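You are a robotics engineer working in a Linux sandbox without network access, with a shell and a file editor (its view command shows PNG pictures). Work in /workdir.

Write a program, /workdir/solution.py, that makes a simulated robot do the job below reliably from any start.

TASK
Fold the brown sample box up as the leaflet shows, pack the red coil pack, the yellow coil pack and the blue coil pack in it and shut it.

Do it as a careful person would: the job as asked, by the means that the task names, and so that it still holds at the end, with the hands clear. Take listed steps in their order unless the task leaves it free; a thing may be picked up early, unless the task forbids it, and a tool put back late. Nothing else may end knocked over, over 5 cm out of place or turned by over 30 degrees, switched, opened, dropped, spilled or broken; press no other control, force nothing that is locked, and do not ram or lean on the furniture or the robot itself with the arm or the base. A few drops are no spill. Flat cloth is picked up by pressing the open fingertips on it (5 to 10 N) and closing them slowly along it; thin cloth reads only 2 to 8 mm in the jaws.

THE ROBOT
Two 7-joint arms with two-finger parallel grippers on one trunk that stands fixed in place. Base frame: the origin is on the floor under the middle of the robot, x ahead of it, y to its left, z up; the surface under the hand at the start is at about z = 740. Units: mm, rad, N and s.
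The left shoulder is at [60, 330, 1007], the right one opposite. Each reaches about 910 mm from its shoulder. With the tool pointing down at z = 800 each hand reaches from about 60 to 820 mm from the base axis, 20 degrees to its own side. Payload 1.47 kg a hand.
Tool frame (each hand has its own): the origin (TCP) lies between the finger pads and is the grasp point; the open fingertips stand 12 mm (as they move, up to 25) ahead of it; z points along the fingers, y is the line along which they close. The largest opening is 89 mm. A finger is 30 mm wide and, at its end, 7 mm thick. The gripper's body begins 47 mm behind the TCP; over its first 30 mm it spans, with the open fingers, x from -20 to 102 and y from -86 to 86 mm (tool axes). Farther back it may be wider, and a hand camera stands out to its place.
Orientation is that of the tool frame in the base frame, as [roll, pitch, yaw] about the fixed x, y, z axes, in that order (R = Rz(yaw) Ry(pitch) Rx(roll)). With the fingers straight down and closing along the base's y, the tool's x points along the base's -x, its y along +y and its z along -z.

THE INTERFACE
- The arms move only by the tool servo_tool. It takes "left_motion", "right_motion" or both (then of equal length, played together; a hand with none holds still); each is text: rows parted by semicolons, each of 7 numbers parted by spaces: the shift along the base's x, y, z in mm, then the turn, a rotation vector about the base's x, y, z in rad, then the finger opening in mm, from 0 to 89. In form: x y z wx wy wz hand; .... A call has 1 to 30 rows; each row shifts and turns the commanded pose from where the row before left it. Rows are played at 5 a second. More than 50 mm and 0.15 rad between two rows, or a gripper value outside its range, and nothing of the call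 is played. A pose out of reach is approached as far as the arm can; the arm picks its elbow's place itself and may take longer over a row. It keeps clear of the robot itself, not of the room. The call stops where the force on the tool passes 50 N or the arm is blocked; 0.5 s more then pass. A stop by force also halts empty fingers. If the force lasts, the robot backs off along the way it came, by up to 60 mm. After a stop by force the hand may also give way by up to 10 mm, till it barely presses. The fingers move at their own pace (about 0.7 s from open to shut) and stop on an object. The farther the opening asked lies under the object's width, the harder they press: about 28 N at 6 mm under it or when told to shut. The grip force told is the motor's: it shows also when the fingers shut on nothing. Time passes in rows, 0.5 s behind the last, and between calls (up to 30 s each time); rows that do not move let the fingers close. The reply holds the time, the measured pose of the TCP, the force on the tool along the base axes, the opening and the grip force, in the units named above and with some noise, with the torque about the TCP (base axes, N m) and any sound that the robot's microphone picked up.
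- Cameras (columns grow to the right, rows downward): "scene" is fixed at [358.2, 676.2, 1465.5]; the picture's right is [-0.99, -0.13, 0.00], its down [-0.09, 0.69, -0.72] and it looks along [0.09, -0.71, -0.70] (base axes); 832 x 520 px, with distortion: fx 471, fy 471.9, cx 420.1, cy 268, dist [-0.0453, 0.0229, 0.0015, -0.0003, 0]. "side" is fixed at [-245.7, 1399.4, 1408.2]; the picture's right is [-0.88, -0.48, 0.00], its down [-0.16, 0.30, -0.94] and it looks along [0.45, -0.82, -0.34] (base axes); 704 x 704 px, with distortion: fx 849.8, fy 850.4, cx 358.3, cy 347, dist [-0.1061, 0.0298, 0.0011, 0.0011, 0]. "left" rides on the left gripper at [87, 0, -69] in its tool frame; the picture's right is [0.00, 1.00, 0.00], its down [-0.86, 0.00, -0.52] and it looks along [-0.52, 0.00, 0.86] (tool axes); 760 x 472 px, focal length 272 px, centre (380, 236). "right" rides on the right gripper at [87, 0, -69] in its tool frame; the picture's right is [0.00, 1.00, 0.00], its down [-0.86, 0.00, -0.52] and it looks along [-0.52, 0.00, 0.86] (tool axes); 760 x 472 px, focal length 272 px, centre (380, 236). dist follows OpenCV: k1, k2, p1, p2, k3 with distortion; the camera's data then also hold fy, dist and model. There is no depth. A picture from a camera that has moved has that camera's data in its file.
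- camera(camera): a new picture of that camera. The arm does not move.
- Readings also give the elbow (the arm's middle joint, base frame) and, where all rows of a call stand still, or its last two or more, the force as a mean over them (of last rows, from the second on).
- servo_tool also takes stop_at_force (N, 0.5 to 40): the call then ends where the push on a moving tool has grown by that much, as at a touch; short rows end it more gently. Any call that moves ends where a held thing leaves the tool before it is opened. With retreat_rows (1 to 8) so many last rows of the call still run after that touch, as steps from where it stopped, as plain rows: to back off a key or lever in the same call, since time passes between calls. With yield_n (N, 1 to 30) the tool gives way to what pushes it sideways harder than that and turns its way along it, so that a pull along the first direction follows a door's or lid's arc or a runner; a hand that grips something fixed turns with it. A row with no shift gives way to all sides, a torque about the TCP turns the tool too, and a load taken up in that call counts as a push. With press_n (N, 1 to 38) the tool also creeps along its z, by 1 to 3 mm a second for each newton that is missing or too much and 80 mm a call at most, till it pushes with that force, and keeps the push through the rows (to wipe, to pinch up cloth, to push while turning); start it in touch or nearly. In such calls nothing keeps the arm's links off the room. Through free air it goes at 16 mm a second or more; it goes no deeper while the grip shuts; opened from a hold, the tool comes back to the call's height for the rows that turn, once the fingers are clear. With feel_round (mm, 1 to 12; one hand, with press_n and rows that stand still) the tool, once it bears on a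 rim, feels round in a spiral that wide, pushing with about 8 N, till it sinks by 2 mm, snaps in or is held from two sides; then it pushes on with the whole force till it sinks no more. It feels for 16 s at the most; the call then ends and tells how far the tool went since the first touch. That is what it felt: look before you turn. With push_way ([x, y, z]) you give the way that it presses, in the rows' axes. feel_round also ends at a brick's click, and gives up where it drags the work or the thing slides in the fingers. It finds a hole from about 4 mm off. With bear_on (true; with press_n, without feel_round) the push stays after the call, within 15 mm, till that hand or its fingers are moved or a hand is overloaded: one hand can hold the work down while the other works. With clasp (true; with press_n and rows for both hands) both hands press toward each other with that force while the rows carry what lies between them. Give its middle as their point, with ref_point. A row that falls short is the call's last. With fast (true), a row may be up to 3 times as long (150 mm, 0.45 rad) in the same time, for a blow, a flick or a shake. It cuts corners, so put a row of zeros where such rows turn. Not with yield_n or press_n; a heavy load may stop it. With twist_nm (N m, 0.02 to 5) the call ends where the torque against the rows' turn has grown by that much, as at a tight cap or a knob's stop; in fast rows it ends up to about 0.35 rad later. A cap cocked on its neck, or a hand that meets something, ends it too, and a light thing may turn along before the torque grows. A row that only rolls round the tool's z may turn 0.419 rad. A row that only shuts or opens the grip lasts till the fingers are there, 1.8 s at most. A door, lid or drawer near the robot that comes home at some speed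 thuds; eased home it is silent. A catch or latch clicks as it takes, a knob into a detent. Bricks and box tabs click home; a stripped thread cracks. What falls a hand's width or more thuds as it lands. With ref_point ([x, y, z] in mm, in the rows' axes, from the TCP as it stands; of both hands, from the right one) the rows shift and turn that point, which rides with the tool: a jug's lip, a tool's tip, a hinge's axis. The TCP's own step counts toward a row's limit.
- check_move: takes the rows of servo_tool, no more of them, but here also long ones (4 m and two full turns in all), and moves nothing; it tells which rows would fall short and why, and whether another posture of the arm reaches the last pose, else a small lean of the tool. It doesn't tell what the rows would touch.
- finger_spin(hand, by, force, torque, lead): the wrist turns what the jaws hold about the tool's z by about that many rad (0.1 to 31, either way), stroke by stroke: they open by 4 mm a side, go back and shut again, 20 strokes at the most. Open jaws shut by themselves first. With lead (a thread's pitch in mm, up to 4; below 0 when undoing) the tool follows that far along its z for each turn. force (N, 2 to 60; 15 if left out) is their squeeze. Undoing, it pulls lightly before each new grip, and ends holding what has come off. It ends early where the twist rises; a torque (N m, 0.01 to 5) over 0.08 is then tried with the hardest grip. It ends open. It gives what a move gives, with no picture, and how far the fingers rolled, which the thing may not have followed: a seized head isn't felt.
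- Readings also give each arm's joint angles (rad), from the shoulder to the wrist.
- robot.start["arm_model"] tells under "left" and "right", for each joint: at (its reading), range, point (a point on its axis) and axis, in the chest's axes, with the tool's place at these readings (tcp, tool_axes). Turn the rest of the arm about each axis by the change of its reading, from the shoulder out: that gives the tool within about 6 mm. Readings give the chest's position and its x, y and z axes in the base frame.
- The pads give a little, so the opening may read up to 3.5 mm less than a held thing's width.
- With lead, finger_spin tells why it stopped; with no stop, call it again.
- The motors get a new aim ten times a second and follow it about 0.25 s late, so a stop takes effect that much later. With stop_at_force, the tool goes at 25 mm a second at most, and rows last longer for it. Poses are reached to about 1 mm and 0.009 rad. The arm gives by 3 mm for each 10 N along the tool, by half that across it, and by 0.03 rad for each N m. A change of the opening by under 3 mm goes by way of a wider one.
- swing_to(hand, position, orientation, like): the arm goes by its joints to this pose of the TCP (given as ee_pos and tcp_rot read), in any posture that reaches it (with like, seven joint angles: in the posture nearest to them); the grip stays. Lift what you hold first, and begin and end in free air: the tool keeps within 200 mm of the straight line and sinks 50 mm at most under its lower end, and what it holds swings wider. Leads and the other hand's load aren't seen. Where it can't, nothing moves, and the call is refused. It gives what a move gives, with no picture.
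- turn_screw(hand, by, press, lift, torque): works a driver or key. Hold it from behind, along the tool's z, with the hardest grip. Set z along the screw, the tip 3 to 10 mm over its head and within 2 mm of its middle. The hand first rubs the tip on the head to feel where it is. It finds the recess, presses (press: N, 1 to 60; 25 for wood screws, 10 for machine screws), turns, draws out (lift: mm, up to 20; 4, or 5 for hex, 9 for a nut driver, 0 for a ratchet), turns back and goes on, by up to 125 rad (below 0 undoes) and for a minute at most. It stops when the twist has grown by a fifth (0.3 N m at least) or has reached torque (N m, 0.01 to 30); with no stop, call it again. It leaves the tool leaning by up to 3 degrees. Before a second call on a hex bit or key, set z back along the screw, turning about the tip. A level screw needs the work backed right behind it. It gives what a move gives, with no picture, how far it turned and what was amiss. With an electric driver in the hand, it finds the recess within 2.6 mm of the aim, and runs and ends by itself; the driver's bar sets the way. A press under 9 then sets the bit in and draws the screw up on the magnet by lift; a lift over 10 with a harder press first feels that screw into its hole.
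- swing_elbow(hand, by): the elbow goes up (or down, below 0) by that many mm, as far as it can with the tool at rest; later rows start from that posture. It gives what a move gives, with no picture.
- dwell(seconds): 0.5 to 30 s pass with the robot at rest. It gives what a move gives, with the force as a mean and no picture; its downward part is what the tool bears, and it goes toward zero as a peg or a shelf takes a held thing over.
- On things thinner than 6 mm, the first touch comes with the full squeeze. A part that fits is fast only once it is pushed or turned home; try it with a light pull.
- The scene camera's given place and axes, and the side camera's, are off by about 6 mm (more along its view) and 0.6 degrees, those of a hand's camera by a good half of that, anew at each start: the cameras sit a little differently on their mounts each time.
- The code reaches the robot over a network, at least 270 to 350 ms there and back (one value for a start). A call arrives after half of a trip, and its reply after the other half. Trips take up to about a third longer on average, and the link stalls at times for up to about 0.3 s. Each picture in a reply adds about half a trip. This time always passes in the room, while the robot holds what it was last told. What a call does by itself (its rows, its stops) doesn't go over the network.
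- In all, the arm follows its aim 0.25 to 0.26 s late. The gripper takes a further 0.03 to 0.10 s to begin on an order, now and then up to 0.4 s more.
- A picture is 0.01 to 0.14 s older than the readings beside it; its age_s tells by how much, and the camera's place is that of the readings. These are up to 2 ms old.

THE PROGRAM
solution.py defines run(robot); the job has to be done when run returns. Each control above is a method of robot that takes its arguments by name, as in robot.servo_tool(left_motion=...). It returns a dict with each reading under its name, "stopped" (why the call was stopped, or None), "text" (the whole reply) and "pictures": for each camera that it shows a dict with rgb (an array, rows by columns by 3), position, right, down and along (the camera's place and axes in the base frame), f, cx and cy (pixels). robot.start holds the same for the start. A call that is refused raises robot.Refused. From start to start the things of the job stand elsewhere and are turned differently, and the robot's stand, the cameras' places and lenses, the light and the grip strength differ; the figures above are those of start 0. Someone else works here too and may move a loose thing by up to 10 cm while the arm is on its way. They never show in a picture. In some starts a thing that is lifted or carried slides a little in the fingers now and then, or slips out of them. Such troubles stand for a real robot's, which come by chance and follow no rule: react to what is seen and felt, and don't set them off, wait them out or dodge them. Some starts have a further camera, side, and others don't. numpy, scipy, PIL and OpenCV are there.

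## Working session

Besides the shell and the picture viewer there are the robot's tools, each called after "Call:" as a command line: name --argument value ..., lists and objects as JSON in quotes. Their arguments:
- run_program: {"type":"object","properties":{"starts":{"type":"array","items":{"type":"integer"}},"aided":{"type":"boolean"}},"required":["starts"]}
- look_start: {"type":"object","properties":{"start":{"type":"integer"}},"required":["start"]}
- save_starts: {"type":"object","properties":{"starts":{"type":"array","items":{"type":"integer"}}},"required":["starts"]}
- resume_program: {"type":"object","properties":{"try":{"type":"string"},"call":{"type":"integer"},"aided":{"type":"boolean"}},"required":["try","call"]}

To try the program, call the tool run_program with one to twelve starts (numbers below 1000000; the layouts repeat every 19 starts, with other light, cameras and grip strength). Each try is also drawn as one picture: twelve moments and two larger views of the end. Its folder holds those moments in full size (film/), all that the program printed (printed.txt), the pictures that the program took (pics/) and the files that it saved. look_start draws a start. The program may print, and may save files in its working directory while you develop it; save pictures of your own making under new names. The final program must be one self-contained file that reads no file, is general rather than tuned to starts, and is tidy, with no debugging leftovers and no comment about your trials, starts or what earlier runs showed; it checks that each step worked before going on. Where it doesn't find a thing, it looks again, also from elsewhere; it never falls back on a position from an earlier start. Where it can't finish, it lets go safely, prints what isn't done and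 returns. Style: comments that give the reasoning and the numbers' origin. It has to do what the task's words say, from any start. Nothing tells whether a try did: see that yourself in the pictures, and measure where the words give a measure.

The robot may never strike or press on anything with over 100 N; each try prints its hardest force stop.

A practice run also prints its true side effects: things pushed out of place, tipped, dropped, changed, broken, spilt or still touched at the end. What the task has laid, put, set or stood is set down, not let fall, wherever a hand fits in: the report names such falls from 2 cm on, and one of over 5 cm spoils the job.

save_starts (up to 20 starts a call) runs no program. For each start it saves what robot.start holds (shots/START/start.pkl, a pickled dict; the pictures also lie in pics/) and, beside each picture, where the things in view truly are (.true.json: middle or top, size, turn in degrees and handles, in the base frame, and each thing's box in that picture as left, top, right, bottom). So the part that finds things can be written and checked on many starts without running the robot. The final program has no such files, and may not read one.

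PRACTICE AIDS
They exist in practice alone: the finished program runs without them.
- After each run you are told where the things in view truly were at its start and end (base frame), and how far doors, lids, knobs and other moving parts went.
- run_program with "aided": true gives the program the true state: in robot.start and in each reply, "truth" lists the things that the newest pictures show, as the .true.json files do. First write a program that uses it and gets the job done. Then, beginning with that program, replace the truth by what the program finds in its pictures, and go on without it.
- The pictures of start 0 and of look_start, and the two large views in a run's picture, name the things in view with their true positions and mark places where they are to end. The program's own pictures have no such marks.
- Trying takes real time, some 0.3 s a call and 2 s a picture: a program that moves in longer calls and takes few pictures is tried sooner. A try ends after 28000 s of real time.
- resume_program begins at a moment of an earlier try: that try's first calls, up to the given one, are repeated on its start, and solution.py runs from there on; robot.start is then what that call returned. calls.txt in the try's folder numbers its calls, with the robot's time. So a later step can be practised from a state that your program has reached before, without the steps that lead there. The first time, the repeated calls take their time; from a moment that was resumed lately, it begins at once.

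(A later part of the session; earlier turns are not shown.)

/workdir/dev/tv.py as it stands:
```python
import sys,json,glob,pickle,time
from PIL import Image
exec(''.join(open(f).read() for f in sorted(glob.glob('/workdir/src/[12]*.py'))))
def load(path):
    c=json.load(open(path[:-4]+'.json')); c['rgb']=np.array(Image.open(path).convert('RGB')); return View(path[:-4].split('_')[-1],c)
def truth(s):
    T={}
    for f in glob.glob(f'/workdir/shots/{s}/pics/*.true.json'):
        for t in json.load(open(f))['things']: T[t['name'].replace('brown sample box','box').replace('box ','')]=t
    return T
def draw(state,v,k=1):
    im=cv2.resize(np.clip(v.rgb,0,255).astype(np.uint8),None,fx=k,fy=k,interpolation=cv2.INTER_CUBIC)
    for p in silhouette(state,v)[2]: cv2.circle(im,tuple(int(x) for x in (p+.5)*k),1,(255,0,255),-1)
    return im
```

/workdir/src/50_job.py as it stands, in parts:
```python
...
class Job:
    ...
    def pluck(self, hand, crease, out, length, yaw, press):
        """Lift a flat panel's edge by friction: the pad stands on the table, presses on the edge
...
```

Call:
run_program --starts '[5,26,9,12]' --aided true

```text
start 5: the program ran to its end; ended at 1351 s after 630 calls; force stops 0; side effects: none; picture: runs/030_start5/film.png
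truly, at the start (base frame, mm): brown sample box middle [469.0, 231.0, 741.0], turned 31.0 degrees; red coil pack middle [482.0, -188.0, 757.0], turned 37.0 degrees; brown sample box inside top [468.0, 233.0, 743.0], turned 31.0 degrees; yellow coil pack middle [445.0, -133.0, 757.0], turned 32.0 degrees; blue coil pack middle [407.0, -79.0, 757.0], turned 36.0 degrees; sample board middle [445.0, -133.0, 743.0], turned 35.0 degrees; brown sample box left side middle [375.0, 174.0, 741.0], turned to 0.0 degrees (shut 90.0, open 0.0); brown sample box left back ear middle [315.0, 273.0, 741.0], turned to 0.0 degrees (shut 90.0, open 0.0); brown sample box back wall middle [410.0, 330.0, 741.0], turned to -0.0 degrees (shut 90.0, open 0.0); brown sample box left front ear middle [435.0, 74.0, 741.0], turned to -0.0 degrees (shut 90.0, open 0.0); brown sample box front wall middle [529.0, 132.0, 741.0], turned to -0.0 degrees (shut 90.0, open 0.0); brown sample box right side middle [564.0, 288.0, 741.0], turned to -0.0 degrees (shut 90.0, open 0.0); brown sample box wall top middle [543.0, 108.0, 741.0], turned to -0.0 degrees (shut 90.0, open 0.0); brown sample box right back ear middle [505.0, 387.0, 741.0], turned to 0.0 degrees (shut 90.0, open 0.0); brown sample box inner wall middle [557.0, 85.0, 741.0], turned to 0.0 degrees (shut 90.0, open 0.0); brown sample box left lid wing middle [265.0, 376.0, 741.0], turned to 0.0 degrees (shut 90.0, open 0.0)
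truly, at the end (base frame, mm): brown sample box middle [462.0, 146.0, 741.0], turned 0.0 degrees; red coil pack middle [509.0, 150.0, 754.0], turned 90.0 degrees; brown sample box inside top [462.0, 147.0, 743.0], turned 0.0 degrees; yellow coil pack middle [469.0, 148.0, 754.0], turned -91.0 degrees; blue coil pack middle [415.0, 149.0, 754.0], turned -90.0 degrees; brown sample box wall top middle [462.0, 57.0, 790.0], turned to 85.8 degrees (shut 90.0, open 0.0); brown sample box front wall middle [462.0, 54.0, 766.0], turned to 89.4 degrees (shut 90.0, open 0.0); brown sample box inner wall middle [462.0, 61.0, 766.0], turned to 93.3 degrees (shut 90.0, open 0.0); brown sample box lid flap middle [462.0, 66.0, 763.0], turned to 85.3 degrees (shut 90.0, open 0.0); brown sample box left front ear middle [405.0, 58.0, 766.0], turned to 89.6 degrees (shut 90.0, open 0.0); brown sample box right front ear middle [519.0, 57.0, 766.0], turned to 89.6 degrees (shut 90.0, open 0.0); brown sample box lid middle [462.0, 153.0, 786.0], turned to 94.7 degrees (shut 90.0, open 0.0); sample board middle [440.0, -138.0, 743.0], turned 38.0 degrees; brown sample box left side middle [376.0, 146.0, 766.0], turned to 89.9 degrees (shut 90.0, open 0.0); brown sample box left lid wing middle [380.0, 151.0, 767.0], turned to 88.2 degrees (shut 90.0, open 0.0); brown sample box right side middle [549.0, 145.0, 766.0], turned to 89.6 degrees (shut 90.0, open 0.0)
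truly, parts that move: brown sample box left side turns from 90 (shut) to 0 (open) degrees: 0 at the start, 0 to 156.5 on the way, 89.9 at the end; brown sample box left back ear turns from 90 (shut) to 0 (open) degrees: 0 at the start, -64.7 to 140.3 on the way, 89.4 at the end; brown sample box back wall turns from 90 (shut) to 0 (open) degrees: -0 at the start, -0.1 to 90.5 on the way, 87.5 at the end; brown sample box left front ear turns from 90 (shut) to 0 (open) degrees: -0 at the start, -64.7 to 139.7 on the way, 89.6 at the end; brown sample box front wall turns from 90 (shut) to 0 (open) degrees: -0 at the start, -0 to 90.7 on the way, 89.4 at the end; brown sample box right side turns from 90 (shut) to 0 (open) degrees: -0 at the start, -0 to 145 on the way, 89.6 at the end; brown sample box wall top turns from 90 (shut) to 0 (open) degrees: -0 at the start, -1 to 98.2 on the way, 85.8 at the end; brown sample box right back ear turns from 90 (shut) to 0 (open) degrees: 0 at the start, -24.5 to 139.8 on the way, 89.4 at the end
Could not fold the front wall up and roll it over: the front wall does not come up from the table.
Could not fold the front wall up and roll it over: the front wall does not come up from the table.
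The box is folded, packed and shut.
t=1349 fw=89 iw=93 lfe=90 llw=88 ls=90 lid=95 lf=85 rfe=90 rs=90 wt=86

start 26: the program ran to its end; ended at 1139 s after 519 calls; force stops 0; side effects: none; picture: runs/030_start26/film.png
truly, at the start (base frame, mm): brown sample box middle [439.0, 64.0, 741.0], turned -12.0 degrees; red coil pack middle [600.0, -359.0, 757.0], turned -2.0 degrees; brown sample box inside top [439.0, 66.0, 743.0], turned -12.0 degrees; yellow coil pack middle [606.0, -293.0, 757.0], turned -7.0 degrees; blue coil pack middle [611.0, -228.0, 757.0], turned -3.0 degrees; brown sample box back wall middle [462.0, 177.0, 741.0], turned to -0.0 degrees (shut 90.0, open 0.0); brown sample box right side middle [547.0, 41.0, 741.0], turned to 0.0 degrees (shut 90.0, open 0.0); brown sample box left side middle [330.0, 86.0, 741.0], turned to 0.0 degrees (shut 90.0, open 0.0); brown sample box right back ear middle [570.0, 154.0, 741.0], turned to 0.0 degrees (shut 90.0, open 0.0); box leaflet middle [694.0, 94.0, 873.0], turned -96.0 degrees; brown sample box left back ear middle [354.0, 199.0, 741.0], turned to 0.0 degrees (shut 90.0, open 0.0); sample board middle [606.0, -293.0, 743.0], turned -4.0 degrees; brown sample box front wall middle [415.0, -50.0, 741.0], turned to -0.0 degrees (shut 90.0, open 0.0); brown sample box wall top middle [410.0, -76.0, 741.0], turned to -0.0 degrees (shut 90.0, open 0.0); brown sample box right front ear middle [523.0, -74.0, 741.0], turned to -0.0 degrees (shut 90.0, open 0.0); brown sample box left front ear middle [307.0, -29.0, 741.0], turned to -0.0 degrees (shut 90.0, open 0.0)
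truly, at the end (base frame, mm): brown sample box middle [386.0, 116.0, 741.0], turned -1.0 degrees; red coil pack middle [435.0, 120.0, 754.0], turned -91.0 degrees; brown sample box inside top [386.0, 118.0, 743.0], turned -1.0 degrees; yellow coil pack middle [391.0, 122.0, 754.0], turned -90.0 degrees; blue coil pack middle [340.0, 118.0, 754.0], turned -90.0 degrees; brown sample box wall top middle [385.0, 28.0, 790.0], turned to 87.1 degrees (shut 90.0, open 0.0); brown sample box front wall middle [385.0, 24.0, 766.0], turned to 89.4 degrees (shut 90.0, open 0.0); brown sample box inner wall middle [385.0, 32.0, 766.0], turned to 92.0 degrees (shut 90.0, open 0.0); brown sample box lid flap middle [385.0, 36.0, 763.0], turned to 85.0 degrees (shut 90.0, open 0.0); brown sample box right front ear middle [443.0, 27.0, 766.0], turned to 89.6 degrees (shut 90.0, open 0.0); brown sample box left front ear middle [328.0, 28.0, 766.0], turned to 89.6 degrees (shut 90.0, open 0.0); brown sample box lid middle [386.0, 123.0, 786.0], turned to 94.7 degrees (shut 90.0, open 0.0); brown sample box right side middle [473.0, 115.0, 766.0], turned to 89.6 degrees (shut 90.0, open 0.0); brown sample box right lid wing middle [469.0, 120.0, 767.0], turned to 87.8 degrees (shut 90.0, open 0.0); brown sample box left side middle [300.0, 117.0, 766.0], turned to 89.8 degrees (shut 90.0, open 0.0); brown sample box left lid wing middle [304.0, 122.0, 767.0], turned to 87.8 degrees (shut 90.0, open 0.0)
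truly, parts that move: brown sample box back wall turns from 90 (shut) to 0 (open) degrees: -0 at the start, -0 to 90.5 on the way, 87.5 at the end; brown sample box right side turns from 90 (shut) to 0 (open) degrees: 0 at the start, 0 to 145.5 on the way, 89.6 at the end; brown sample box left side turns from 90 (shut) to 0 (open) degrees: 0 at the start, 0 to 157.8 on the way, 89.8 at the end; brown sample box right back ear turns from 90 (shut) to 0 (open) degrees: 0 at the start, -25.9 to 138.9 on the way, 89.4 at the end; brown sample box left back ear turns from 90 (shut) to 0 (open) degrees: 0 at the start, -68.8 to 138.6 on the way, 89.4 at the end; brown sample box front wall turns from 90 (shut) to 0 (open) degrees: -0 at the start, -0 to 90.7 on the way, 89.4 at the end; brown sample box wall top turns from 90 (shut) to 0 (open) degrees: -0 at the start, -0.5 to 98.5 on the way, 87.1 at the end; brown sample box right front ear turns from 90 (shut) to 0 (open) degrees: -0 at the start, -25.9 to 137.7 on the way, 89.6 at the end
Could not fold the front wall up and roll it over: the front wall does not come up from the table.
The box is folded, packed and shut.
t=1137 fw=89 iw=92 lfe=90 llw=88 ls=90 lid=95 lf=85 rfe=90 rlw=88 rs=90 wt=87

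start 9: the program ran to its end; ended at 835 s after 406 calls; force stops 0; side effects: none; picture: runs/030_start9/film.png
truly, at the start (base frame, mm): brown sample box middle [468.0, 164.0, 741.0], turned 15.0 degrees; red coil pack middle [562.0, -100.0, 757.0], turned -143.0 degrees; brown sample box inside top [467.0, 166.0, 743.0], turned 15.0 degrees; yellow coil pack middle [600.0, -154.0, 757.0], turned -148.0 degrees; blue coil pack middle [638.0, -208.0, 757.0], turned -144.0 degrees; brown sample box back wall middle [439.0, 276.0, 741.0], turned to -0.0 degrees (shut 90.0, open 0.0); brown sample box left back ear middle [332.0, 248.0, 741.0], turned to 0.0 degrees (shut 90.0, open 0.0); brown sample box left side middle [360.0, 136.0, 741.0], turned to 0.0 degrees (shut 90.0, open 0.0); brown sample box right back ear middle [546.0, 303.0, 741.0], turned to 0.0 degrees (shut 90.0, open 0.0); sample board middle [600.0, -154.0, 743.0], turned -145.0 degrees; brown sample box right side middle [575.0, 192.0, 741.0], turned to 0.0 degrees (shut 90.0, open 0.0); brown sample box lid middle [411.0, 383.0, 741.0], turned to 0.0 degrees (shut 90.0, open 0.0); brown sample box inner wall middle [510.0, -1.0, 741.0], turned to 0.0 degrees (shut 90.0, open 0.0); brown sample box front wall middle [497.0, 52.0, 741.0], turned to -0.0 degrees (shut 90.0, open 0.0); brown sample box left lid wing middle [313.0, 361.0, 741.0], turned to 0.0 degrees (shut 90.0, open 0.0); brown sample box left front ear middle [390.0, 23.0, 741.0], turned to -0.0 degrees (shut 90.0, open 0.0)
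truly, at the end (base frame, mm): brown sample box middle [461.0, 163.0, 741.0], turned -2.0 degrees; red coil pack middle [562.0, -100.0, 757.0], turned -143.0 degrees; brown sample box inside top [461.0, 165.0, 743.0], turned -2.0 degrees; yellow coil pack middle [600.0, -154.0, 757.0], turned -148.0 degrees; blue coil pack middle [638.0, -208.0, 757.0], turned -144.0 degrees; brown sample box lid flap middle [471.0, 495.0, 742.0], turned to 0.1 degrees (shut 90.0, open 0.0); sample board middle [600.0, -154.0, 743.0], turned -145.0 degrees; brown sample box lid middle [467.0, 389.0, 742.0], turned to -0.1 degrees (shut 90.0, open 0.0); brown sample box inner wall middle [456.0, -7.0, 742.0], turned to 0.3 degrees (shut 90.0, open 0.0); brown sample box right lid wing middle [568.0, 389.0, 742.0], turned to -0.0 degrees (shut 90.0, open 0.0); brown sample box left lid wing middle [367.0, 395.0, 742.0], turned to -0.0 degrees (shut 90.0, open 0.0); brown sample box wall top middle [456.0, 20.0, 742.0], turned to 0.1 degrees (shut 90.0, open 0.0); brown sample box front wall middle [457.0, 47.0, 742.0], turned to 0.1 degrees (shut 90.0, open 0.0); brown sample box right front ear middle [517.0, 70.0, 768.0], turned to 83.3 degrees (shut 90.0, open 0.0); brown sample box left front ear middle [400.0, 74.0, 767.0], turned to 84.3 degrees (shut 90.0, open 0.0); brown sample box right back ear middle [557.0, 275.0, 765.0], turned to -10.4 degrees (shut 90.0, open 0.0)
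truly, parts that move: brown sample box back wall turns from 90 (shut) to 0 (open) degrees: -0 at the start, -0 to 0.5 on the way, 0.1 at the end; brown sample box left back ear turns from 90 (shut) to 0 (open) degrees: 0 at the start, -54.2 to 0.1 on the way, -26.7 at the end; brown sample box left side turns from 90 (shut) to 0 (open) degrees: 0 at the start, 0 to 153.4 on the way, 88 at the end; brown sample box right back ear turns from 90 (shut) to 0 (open) degrees: 0 at the start, -26.2 to 0.1 on the way, -10.4 at the end; brown sample box right side turns from 90 (shut) to 0 (open) degrees: 0 at the start, 0 to 145.6 on the way, 85.4 at the end; brown sample box lid turns from 90 (shut) to 0 (open) degrees: 0 at the start, -0.5 to 0.1 on the way, -0.1 at the end; brown sample box inner wall turns from 90 (shut) to 0 (open) degrees: 0 at the start, -0.2 to 1.6 on the way, 0.3 at the end; brown sample box front wall turns from 90 (shut) to 0 (open) degrees: -0 at the start, -0 to 1.1 on the way, 0.1 at the end
Could not fold the front wall up and roll it over: the front wall does not come up from the table.
Could not fold the front wall up and roll it over: the front wall does not come up from the table.
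Could not fold the front wall up and roll it over: the front wall does not come up from the table.
Could not fold the front wall up and roll it over: the front wall does not come up from the table.
Not done: fold the front wall up and roll it over; fold the back ears in; fold the back wall up; fold the wings and the flap; lay the tray down; pack the red coil pack; pack the yellow coil pack; pack the blue coil pack; swing the lid over; shut the box.
t=835 lfe=84 rbe=-10 rfe=83

start 12: the program ran to its end; ended at 1052 s after 482 calls; force stops 0; side effects: none; picture: runs/030_start12/film.png
truly, at the start (base frame, mm): brown sample box middle [354.0, 6.0, 741.0], turned 9.0 degrees; red coil pack middle [447.0, -305.0, 757.0], turned 90.0 degrees; brown sample box inside top [354.0, 8.0, 743.0], turned 9.0 degrees; yellow coil pack middle [381.0, -302.0, 757.0], turned 85.0 degrees; blue coil pack middle [315.0, -299.0, 757.0], turned 89.0 degrees; brown sample box right side middle [463.0, 24.0, 741.0], turned to 0.0 degrees (shut 90.0, open 0.0); brown sample box right front ear middle [481.0, -92.0, 741.0], turned to -0.0 degrees (shut 90.0, open 0.0); sample board middle [381.0, -302.0, 743.0], turned 88.0 degrees; box leaflet middle [663.0, 198.0, 873.0], turned -98.0 degrees; brown sample box right back ear middle [445.0, 137.0, 741.0], turned to 0.0 degrees (shut 90.0, open 0.0); brown sample box front wall middle [372.0, -108.0, 741.0], turned to -0.0 degrees (shut 90.0, open 0.0); brown sample box wall top middle [376.0, -135.0, 741.0], turned to -0.0 degrees (shut 90.0, open 0.0); brown sample box inner wall middle [380.0, -162.0, 741.0], turned to 0.0 degrees (shut 90.0, open 0.0); brown sample box back wall middle [336.0, 121.0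, 741.0], turned to -0.0 degrees (shut 90.0, open 0.0); brown sample box left side middle [245.0, -11.0, 741.0], turned to 0.0 degrees (shut 90.0, open 0.0); brown sample box right lid wing middle [418.0, 249.0, 741.0], turned to 0.0 degrees (shut 90.0, open 0.0)
truly, at the end (base frame, mm): brown sample box middle [370.0, 205.0, 741.0], turned -2.0 degrees; red coil pack middle [419.0, 205.0, 754.0], turned 89.0 degrees; brown sample box inside top [370.0, 206.0, 743.0], turned -2.0 degrees; yellow coil pack middle [377.0, 207.0, 754.0], turned 88.0 degrees; blue coil pack middle [324.0, 210.0, 754.0], turned 88.0 degrees; brown sample box wall top middle [367.0, 116.0, 790.0], turned to 85.6 degrees (shut 90.0, open 0.0); brown sample box front wall middle [367.0, 113.0, 766.0], turned to 89.4 degrees (shut 90.0, open 0.0); brown sample box inner wall middle [368.0, 120.0, 766.0], turned to 93.5 degrees (shut 90.0, open 0.0); brown sample box lid flap middle [368.0, 124.0, 763.0], turned to 88.2 degrees (shut 90.0, open 0.0); brown sample box right front ear middle [425.0, 114.0, 766.0], turned to 89.6 degrees (shut 90.0, open 0.0); brown sample box left front ear middle [310.0, 118.0, 766.0], turned to 89.6 degrees (shut 90.0, open 0.0); brown sample box lid middle [371.0, 210.0, 786.0], turned to 92.8 degrees (shut 90.0, open 0.0); brown sample box right lid wing middle [453.0, 205.0, 767.0], turned to 87.8 degrees (shut 90.0, open 0.0); brown sample box left lid wing middle [288.0, 210.0, 767.0], turned to 87.8 degrees (shut 90.0, open 0.0); brown sample box right side middle [457.0, 202.0, 766.0], turned to 89.4 degrees (shut 90.0, open 0.0); brown sample box left side middle [284.0, 207.0, 766.0], turned to 89.4 degrees (shut 90.0, open 0.0)
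truly, parts that move: brown sample box right side turns from 90 (shut) to 0 (open) degrees: 0 at the start, 0 to 145.7 on the way, 89.4 at the end; brown sample box right front ear turns from 90 (shut) to 0 (open) degrees: -0 at the start, -26.6 to 135.6 on the way, 89.6 at the end; brown sample box right back ear turns from 90 (shut) to 0 (open) degrees: 0 at the start, -26.5 to 139.4 on the way, 89.5 at the end; brown sample box front wall turns from 90 (shut) to 0 (open) degrees: -0 at the start, -0 to 91 on the way, 89.4 at the end; brown sample box wall top turns from 90 (shut) to 0 (open) degrees: -0 at the start, -0.8 to 98.3 on the way, 85.6 at the end; brown sample box inner wall turns from 90 (shut) to 0 (open) degrees: 0 at the start, -0.4 to 109.5 on the way, 93.5 at the end; brown sample box back wall turns from 90 (shut) to 0 (open) degrees: -0 at the start, -0.2 to 90.5 on the way, 89.4 at the end; brown sample box left side turns from 90 (shut) to 0 (open) degrees: 0 at the start, 0 to 148.9 on the way, 89.4 at the end
The box is folded, packed and shut.
t=1051 fw=89 iw=94 lfe=90 llw=88 ls=89 lid=93 lf=88 rfe=90 rlw=88 rs=89 wt=86
```

```bash
cd /workdir && python3 dev/sum.py 030; for s in 9 12; do echo "## $s"; grep -E "along_arc|pluck" runs/030_start$s/log.txt | grep -vE "pluck:9(4[6-7])" | sed 's/ lbe.*//' | cut -c1-120 | head -42; done; grep -n "beside(5, 90)" solution.py
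```

```text
== 030_start12 ['END t=1051 fw=89 iw=94 lfe=90 llw=88 ls=89 lid=93 lf=88 rfe=90 rlw=88 rs=89 wt=86']
    rs2 rs19 rs84 rfe-12 ls17 ls83 lfe-17 rs87 rfe97(84) ls88 lfe88(84) fw1 fw7 fw17 fw48 fw89 lbe-17 rbe-11 rs90 rbe84 ls90 lbe87 floor36 rw14 rw88 lw15 lw89 flap11(15) flap46 flap120(90) floor36 bw34 bw36 lid-2 bw36 bw49 lid30 bw89 lid89(93)
    weak looks: 
     214 turn_inner_wall_down stopped in row 3 (right hand): the held thing left the tool; the comma
     216 turn_inner_wall_down stopped in row 3 (right hand): the held thing left the tool; the comma
     219 pinch_inner_wall stopped in row 4 (right hand): the held thing left the tool; the comma
== 030_start26 ['END t=1137 fw=89 iw=92 lfe=90 llw=88 ls=90 lid=95 lf=85 rfe=90 rlw=88 rs=90 wt=87']
   FAILED the front wall does not come up from the table
    rs16 rs86 rfe-11 ls16 ls85 lfe-38 rs86 rfe90(85) ls90 lfe89(85) fw1 fw1 fw10 fw19 fw48 fw89 lbe-38 rbe-10 rs91 rbe86 ls91 lbe88(84) floor36 rw16 rw87 lw15 lw89 flap-3 flap10(15) flap42 flap71 floor36 bw33 bw34 lid0 bw34 bw50 lid30 bw89 lid89(95)
    weak looks: 
     243 turn_inner_wall_down stopped in row 3 (right hand): the held thing left the tool; the comma
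== 030_start5 ['END t=1349 fw=89 iw=93 lfe=90 llw=88 ls=90 lid=95 lf=85 rfe=90 rs=90 wt=86']
   FAILED the front wall does not come up from the table
   FAILED the front wall does not come up from the table
    rs16 rs83 rfe-10 ls0 ls1 ls15 ls85 lfe-34 rs87 rfe90(84) ls88 lfe88 fw4 fw16 fw47 fw89 lbe-34 rbe-10 rs91 rbe79(84) ls91 lbe87 floor36 rw14 rw86 lw13 lw90 flap11(15) flap49 flap89 floor36 bw33 bw35 lid-1 bw35 bw49 lid29 bw89 lid90(95)
    weak looks: 
     360 turn_inner_wall_down stopped in row 3 (right hand): the held thing left the tool; the comma
     361 turn_inner_wall_down stopped in row 1 (right hand): the held thing left the tool; the comma
== 030_start9 ['END t=835 lfe=84 rbe=-10 rfe=83']
   FAILED the front wall does not come up from the table
   FAILED the front wall does not come up from the table
   FAILED the front wall does not come up from the table
   FAILED the front wall does not come up from the table
    rs16 rs86 rfe-11 ls2 ls17 ls85 lfe-28 rs87 rfe90(84) ls89 lfe89(85)
    weak looks: 
## 9
  49 t109 pluck:948 r(95.5,-35.2,13.4) F(-0.0,0.3,-0.1) o89 | lfe=1 
  50 t110 pluck:948 r(94.7,-35.1,14.7) F(-0.3,-0.3,-0.7) o89 | lfe=1 
  51 t112 pluck:948 r(94.4,-35.2,13.9) F(-0.3,1.0,1.1) o89 | lfe=1 
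  52 t114 pluck:949 r(94.3,-34.6,2.3) F(0.1,0.3,2.3) o89 | lfe=1 
  53 t116 pluck:951 r(90.2,-35.3,2.6) F(4.9,1.2,0.9) o89 | lfe=1 
  54 t118 along_arc:945 r(65.9,-35.8,11.2) F(0.3,-0.3,0.4) o89 | lfe=1 
  55 t120 pluck:958 r(103.1,-34.2,14.0) F(0.5,-0.3,-0.8) o89 | lfe=1 
  59 t128 pluck:948 r(94.4,-34.5,14.9) F(0.0,-0.2,-0.1) o89 | lfe=1 
  60 t130 pluck:948 r(94.2,-35.6,13.0) F(0.4,0.3,0.5) o89 | lfe=1 
  61 t131 pluck:948 r(95.0,-35.7,14.4) F(-0.5,0.9,0.3) o89 | lfe=1 
  62 t134 pluck:949 r(95.6,-36.1,2.6) F(-0.9,-1.0,2.2) o89 | lfe=1 
  63 t135 pluck:951 r(90.1,-35.8,2.4) F(5.3,2.1,1.7) o89 | lfe=1 
  64 t138 along_arc:945 r(66.4,-35.1,10.1) F(0.2,-0.4,0.0) o89 | lfe=1 
  65 t140 pluck:958 r(104.1,-35.8,14.9) F(-0.6,-0.4,0.4) o89 | lfe=1 
  69 t148 pluck:948 r(94.1,-33.8,14.9) F(1.1,0.4,0.8) o89 | lfe=1 
  70 t149 pluck:948 r(94.4,-35.5,13.8) F(0.3,0.0,0.2) o89 | lfe=1 
  71 t150 pluck:948 r(94.5,-35.5,13.8) F(-0.2,0.3,0.7) o89 | lfe=1 
  72 t153 pluck:949 r(95.0,-35.9,2.2) F(-0.4,0.4,1.5) o89 | lfe=1 
  73 t154 pluck:951 r(90.4,-35.8,2.4) F(5.3,2.0,0.8) o88 | lfe=1 
  74 t157 along_arc:945 r(87.8,-38.7,12.8) F(13.2,0.9,-0.7) o89 | lfe=1 rs=8 
  75 t160 along_arc:945 r(75.5,-39.1,37.3) F(10.5,-0.1,2.5) o89 | lfe=1 rs=41 
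  76 t162 pluck:958 r(92.7,-32.4,32.8) F(0.5,0.2,-0.1) o89 | lfe=1 rs=15 
  92 t199 pluck:948 r(-95.9,-34.2,14.3) F(1.1,-0.5,-0.2) o89 | lfe=1 rbe=-11 rfe=-11 rs=85 
  93 t200 pluck:948 r(-93.8,-35.5,14.1) F(-0.2,-0.7,0.6) o89 | lfe=1 rbe=-11 rfe=-11 rs=85 
  94 t202 pluck:948 r(-94.1,-34.2,13.6) F(0.0,-0.3,0.0) o89 | lfe=1 rbe=-11 rfe=-11 rs=85 
  95 t204 pluck:949 r(-93.5,-35.1,2.8) F(-0.7,-0.4,3.4) o89 | lfe=1 rbe=-11 rfe=-11 rs=85 
  96 t206 pluck:951 r(-89.2,-33.9,2.6) F(-3.4,-0.5,2.8) o89 | lfe=1 rbe=-11 rfe=-11 rs=85 
  97 t208 along_arc:945 r(-63.0,-34.9,10.8) F(-1.0,-0.3,1.0) o89 | lfe=1 ls=1 rbe=-11 rfe=-11 rs=85 
  98 t210 pluck:958 r(-104.0,-35.9,13.7) F(-0.4,0.7,0.6) o89 | lfe=1 ls=1 rbe=-11 rfe=-11 rs=85 
  102 t217 pluck:948 r(-95.8,-36.0,15.1) F(0.6,-0.3,0.6) o89 | lfe=1 ls=1 rbe=-11 rfe=-11 rs=85 
  103 t218 pluck:948 r(-93.9,-34.9,14.4) F(0.4,0.1,-0.8) o89 | lfe=1 ls=1 rbe=-11 rfe=-11 rs=85 
  104 t220 pluck:948 r(-94.5,-35.4,14.1) F(0.0,-0.7,0.2) o89 | lfe=1 ls=1 rbe=-11 rfe=-11 rs=85 
  105 t222 pluck:949 r(-95.2,-35.2,2.5) F(0.6,0.5,1.9) o89 | lfe=1 ls=1 rbe=-11 rfe=-11 rs=85 
  106 t224 pluck:951 r(-89.3,-34.7,2.5) F(-3.3,0.4,3.0) o89 | lfe=1 ls=1 rbe=-11 rfe=-11 rs=85 
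  107 t226 along_arc:945 r(-84.8,-35.0,6.8) F(-11.7,-0.5,-0.5) o89 | lfe=1 ls=3 rbe=-11 rfe=-11 rs=85 
  108 t230 along_arc:945 r(-68.4,-35.8,37.6) F(-11.2,-4.0,4.1) o89 | lfe=1 ls=42 rbe=-11 rfe=-11 rs=85 
  109 t232 pluck:958 r(-94.5,-34.6,39.7) F(-0.1,-0.2,0.4) o89 | lfe=1 ls=16 rbe=-11 rfe=-11 rs=85 
  149 t320 pluck:948 r(-0.7,-152.2,14.2) F(0.2,-0.2,0.4) o89 |
  150 t321 pluck:948 r(0.2,-152.4,15.3) F(0.4,0.1,0.6) o89 |
  151 t322 pluck:948 r(0.2,-152.9,14.2) F(-0.6,-1.0,0.3) o89 |
  152 t325 pluck:949 r(1.3,-153.0,2.5) F(-0.4,-0.6,2.7) o89 |
  153 t326 pluck:951 r(2.3,-149.7,2.2) F(-1.0,-4.2,4.6) o89 |
## 12
  49 t110 pluck:948 r(94.1,-33.0,12.7) F(-0.5,0.2,-0.1) o89 | rfe=1 
  50 t111 pluck:948 r(94.4,-36.3,14.1) F(0.4,0.4,0.2) o89 | rfe=1 
  51 t113 pluck:948 r(95.5,-36.1,14.8) F(-0.0,0.4,0.4) o89 | rfe=1 
  52 t115 pluck:949 r(95.4,-36.2,2.7) F(-0.0,0.6,0.8) o89 | rfe=1 
  53 t116 pluck:951 r(89.8,-36.5,3.9) F(6.3,2.1,0.1) o89 | rfe=1 rs=2 
  54 t119 pluck:958 r(100.6,-34.7,12.7) F(-0.1,0.5,1.0) o89 | rfe=1 rs=2 
  58 t127 pluck:948 r(92.4,-35.5,12.2) F(-0.6,-1.0,1.1) o89 | rfe=1 rs=2 
  59 t128 pluck:948 r(95.3,-34.8,14.3) F(0.7,0.1,-0.2) o89 | rfe=1 rs=2 
  60 t130 pluck:948 r(94.8,-36.0,13.3) F(-0.2,0.3,-0.2) o89 | rfe=1 rs=2 
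  61 t132 pluck:949 r(95.2,-35.6,2.2) F(0.9,-0.2,0.6) o89 | rfe=1 rs=2 
  62 t134 pluck:951 r(89.7,-35.8,2.3) F(4.4,2.8,0.4) o89 | rfe=1 rs=2 
  63 t136 along_arc:945 r(87.5,-38.4,11.2) F(13.3,1.4,-1.6) o89 | rfe=1 rs=8 
  64 t140 along_arc:945 r(73.3,-38.7,38.4) F(11.1,-0.9,4.2) o89 | rfe=1 rs=46 
  65 t142 pluck:958 r(92.6,-32.3,36.6) F(-0.5,1.0,0.0) o89 | rfe=1 rs=19 
  81 t178 pluck:948 r(-93.3,-37.3,15.3) F(-0.4,0.4,-0.2) o89 | rbe=-11 rfe=-11 rs=84 
  82 t180 pluck:948 r(-94.6,-34.4,14.1) F(-0.3,0.5,0.3) o89 | rbe=-11 rfe=-11 rs=84 
  83 t181 pluck:948 r(-93.6,-34.9,13.6) F(0.9,0.4,-0.1) o89 | rbe=-11 rfe=-11 rs=84 
  84 t183 pluck:949 r(-93.0,-33.3,2.4) F(0.4,0.7,2.5) o89 | rbe=-11 rfe=-11 rs=84 
  85 t185 pluck:951 r(-89.6,-32.7,2.4) F(-5.0,-0.4,4.0) o89 | rbe=-11 rfe=-11 rs=84 
  86 t188 along_arc:945 r(-64.8,-34.0,9.6) F(0.2,-0.3,-0.8) o89 | rbe=-11 rfe=-11 rs=84 
  87 t190 pluck:958 r(-103.5,-35.7,14.7) F(-0.0,0.7,0.6) o89 | rbe=-11 rfe=-11 rs=84 
  91 t197 pluck:948 r(-94.2,-36.6,13.5) F(0.2,-0.2,-1.5) o89 | rbe=-11 rfe=-11 rs=84 
  92 t199 pluck:948 r(-95.1,-34.9,13.8) F(0.4,0.0,0.5) o89 | rbe=-11 rfe=-11 rs=84 
  93 t200 pluck:948 r(-95.1,-34.9,13.8) F(0.8,-0.7,-0.3) o89 | rbe=-11 rfe=-11 rs=84 
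  94 t202 pluck:949 r(-94.8,-34.7,2.3) F(-0.6,-2.5,3.6) o89 | rbe=-11 rfe=-11 rs=84 
  95 t204 pluck:951 r(-89.5,-34.0,2.0) F(-4.0,-1.6,4.6) o89 | rbe=-11 rfe=-11 rs=84 
  96 t207 along_arc:945 r(-86.2,-34.8,7.1) F(-12.6,0.1,-0.7) o89 | ls=3 rbe=-11 rfe=-11 rs=84 
  97 t210 along_arc:945 r(-71.4,-35.3,38.0) F(-10.8,-4.3,3.2) o89 | ls=44 rbe=-11 rfe=-11 rs=84 
  98 t212 pluck:958 r(-92.9,-34.9,38.9) F(0.1,0.2,-0.7) o89 | ls=17 rbe=-11 rfe=-11 rs=84 
  140 t305 pluck:948 r(-0.9,-153.2,12.7) F(-0.0,0.5,-0.6) o89 |
  141 t306 pluck:948 r(1.0,-152.5,15.0) F(0.3,-0.2,-0.2) o89 |
  142 t308 pluck:948 r(0.1,-152.5,14.3) F(0.5,-0.6,0.8) o89 |
  143 t310 pluck:949 r(1.5,-153.4,2.9) F(0.5,0.1,-0.2) o89 |
  144 t311 pluck:951 r(1.6,-146.6,2.3) F(0.2,-6.1,2.0) o89 |
  145 t314 along_arc:945 r(2.4,-146.1,9.4) F(0.1,-6.3,0.6) o89 | fw=1 iw=1
  146 t317 along_arc:945 r(0.5,-105.5,74.9) F(0.7,-0.1,-0.1) o89 |
  147 t319 pluck:958 r(0.2,-161.1,75.2) F(0.2,-0.4,-0.1) o89 |
  151 t325 pluck:948 r(0.6,-153.2,14.3) F(0.3,-0.8,-0.9) o89 |
  152 t327 pluck:948 r(0.6,-153.1,14.5) F(-0.2,1.1,0.0) o89 |
  153 t328 pluck:948 r(-0.4,-152.1,14.6) F(0.9,-0.8,0.1) o89 |
  154 t331 pluck:949 r(-0.8,-151.6,2.4) F(-0.0,0.2,1.7) o89 |
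  155 t332 pluck:951 r(-0.7,-146.9,2.0) F(-0.0,-4.0,4.6) o89 |
947:        self.arms.move(**{hand: beside(5, 90)})
```

```bash
cd /workdir
grep -E "LOOK.*flap=" runs/030_start12/log.txt runs/030_start5/log.txt runs/030_start26/log.txt | sed 's/|.*lf=/| lf=/' | cut -c1-130; grep -A12 "flap=1[01]" runs/030_start12/log.txt | sed 's/|.*lf=/| lf=/; s/ rbe.*//' | cut -c1-120; N=$(grep "flap=1[12][09]" runs/030_start12/log.txt | cut -d' ' -f2); M=$(grep "flap=4" runs/030_start12/log.txt | cut -d' ' -f2);  K=$(grep "flap=1[01]\." runs/030_start12/log.txt | cut -d' ' -f2); python3 dev/ov.py 030_start12 $K $M $N
```

```text
runs/030_start12/log.txt:LOOK 333 t711 l (369.9 207.9 -1.7) (152, 0) err u-0.2 v0.2 yaw0.3 flap=-1.8 | bw=37 iw=93 lbe=85 llw=88 l
runs/030_start12/log.txt:LOOK 344 t733 l (369.7 207.8 -1.7) (147, 0) err u-0.5 v0.2 yaw0.3 flap=10.8 | lf=15 rbe=84 rlw=87 rs=89 w
runs/030_start12/log.txt:LOOK 355 t756 l (370.0 207.2 -1.8) (152, 0) err u-0.2 v-0.4 yaw0.2 flap=45.6 | lf=46 rbe=84 rlw=87 rs=89 
runs/030_start12/log.txt:LOOK 364 t778 l (369.7 206.9 -1.7) (139, 0) err u-0.7 v-0.8 yaw0.3 flap=119.5 | lf=90 rbe=84 rlw=87 rs=89
runs/030_start5/log.txt:LOOK 481 t1014 l (461.5 153.0 -0.2) (147, 0) err u-0.0 v0.4 yaw-0.2 flap=-3.0 | bw=36 iw=94 lbe=86 llw=88 
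runs/030_start5/log.txt:LOOK 492 t1035 l (461.5 152.7 -0.2) (146, 0) err u-0.3 v0.0 yaw-0.2 flap=11.0 | lf=15 rbe=85 rlw=85 rs=89 
runs/030_start5/log.txt:LOOK 503 t1056 l (461.5 152.3 -0.3) (148, 0) err u-0.5 v-0.4 yaw-0.3 flap=48.9 | lf=49 rbe=85 rlw=85 rs=89
runs/030_start5/log.txt:LOOK 512 t1078 l (461.7 152.6 -0.2) (146, 0) err u-0.8 v-0.1 yaw-0.2 flap=88.9 | lf=87 rbe=85 rlw=85 rs=89
runs/030_start26/log.txt:LOOK 360 t786 l (386.5 123.4 -0.5) (139, 0) err u-0.8 v-0.2 yaw0.5 flap=-3.3 | bw=36 iw=91 lbe=86 llw=88 
runs/030_start26/log.txt:LOOK 369 t801 l (386.5 123.5 -0.5) (137, 0) err u-0.7 v-0.1 yaw0.5 flap=-2.2 | bw=36 iw=91 lbe=86 llw=88 
runs/030_start26/log.txt:LOOK 380 t822 l (386.9 123.2 -0.4) (135, 0) err u-0.6 v-0.5 yaw0.6 flap=10.0 | lf=15 rbe=84 rlw=86 rs=89 
runs/030_start26/log.txt:LOOK 391 t843 l (386.6 122.0 -0.6) (131, 0) err u-0.6 v-1.6 yaw0.4 flap=42.2 | lf=44 rbe=84 rlw=86 rs=89 
runs/030_start26/log.txt:LOOK 400 t866 l (387.0 123.1 -0.4) (141, 0) err u-0.6 v-0.5 yaw0.6 flap=71.1 | lf=70 rbe=84 rlw=86 rs=89 
LOOK 344 t733 l (369.7 207.8 -1.7) (147, 0) err u-0.5 v0.2 yaw0.3 flap=10.8 | lf=15
  345 t736 pluck:947 l(2.7,311.2,93.1) F(0.2,0.1,0.8) o88 | lf=15
  346 t738 pluck:948 l(2.4,311.3,12.9) F(0.1,-0.2,0.8) o88 | lf=15
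  347 t739 pluck:948 l(-0.8,311.3,14.2) F(0.1,0.3,0.0) o88 | lf=15
  348 t741 pluck:948 l(-0.1,311.3,13.9) F(-0.4,0.2,-0.6) o88 | lf=15
  349 t744 pluck:949 l(-0.3,311.9,2.5) F(0.4,-0.3,1.3) o88 | lf=15
  350 t745 pluck:951 l(-0.4,304.6,2.9) F(-0.1,4.8,0.8) o89 | lf=16
  351 t748 along_arc:945 l(2.2,296.8,14.7) F(3.9,9.7,4.0) o89 | lf=41
  352 t751 along_arc:945 l(-0.0,266.8,24.6) F(0.4,11.2,-3.0) o88 | lf=94
  353 t753 pluck:958 l(-0.7,312.8,25.7) F(0.3,0.0,-0.4) o88 | lf=46
  354 t756 inspect:757 l(40.8,310.5,150.5) F(0.2,0.9,-0.3) o88 | lf=46
LOOK 355 t756 l (370.0 207.2 -1.8) (152, 0) err u-0.2 v-0.4 yaw0.2 flap=45.6 | lf=46
  356 t758 overbend:979 l(1.1,318.0,93.3) F(0.2,-0.1,0.2) o88 | lf=46
--
LOOK 364 t778 l (369.7 206.9 -1.7) (139, 0) err u-0.7 v-0.8 yaw0.3 flap=119.5 | lf=90
  365 t780 fold_wings_and_flap:1208 l(1.0,398.7,240.2) F(-0.5,-0.7,-0.8) o40 | lf=90
  366 t782 unhold:830 r(-2.1,176.1,4.3) F(0.3,2.7,4.6) o0 | lf=90
  367 t783 unhold:832 r(-2.7,172.9,73.2) F(0.1,1.0,-0.1) o0 | lf=90
  368 t786 fold_wings_and_flap:1210 r(-0.8,-1.5,189.2) F(0.0,-0.3,-0.5) o0 | lf=90
  369 t789 park:859 r(-2.4,-359.3,275.1) F(0.6,0.4,0.6) o40 | lf=90 rfe=90 rlw=87 wt=86 
  370 t791 lay_tray_down:1215 l(-0.7,149.3,280.3) F(-0.4,0.1,-0.2) o40 | fw=89 iw=93 lbe=85 lfe=90 llw=87 ls=89
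  371 t793 approach:765 l(-0.4,22.9,213.3) F(-0.7,-0.4,0.1) o40 | bw=37 fw=89 iw=93 lbe=85 lfe=90 llw=87 ls=89
LOOK 373 t793 lr (371.1 205.8 -1.6) (178, 1) err u0.9 v-1.2 yaw0.4 floor=36.5 | bw=37 fw=89 iw=93 lbe=85 lfe=90 llw=87 l
  374 t798 pinch_wall:847 l(-0.6,-17.8,156.1) F(-0.3,0.2,-0.9) o40 | bw=37 fw=89 iw=93 lbe=85 lfe=90 ls=89
  375 t800 pinch_wall:847 l(-0.2,-17.6,157.0) F(0.1,-0.4,-0.3) o40 | bw=37 fw=89 iw=93 lbe=85 lfe=90 ls=89
  376 t801 pinch_wall:847 l(-0.3,-17.6,156.9) F(0.6,0.0,0.7) o40 | bw=37 fw=89 iw=93 lbe=85 lfe=90 ls=89
  377 t804 pinch_wall:848 l(1.1,-41.4,123.8) F(-0.4,-0.1,-0.2) o40 | bw=37 fw=89 iw=93 lbe=85 lfe=90 ls=89
90 90
```

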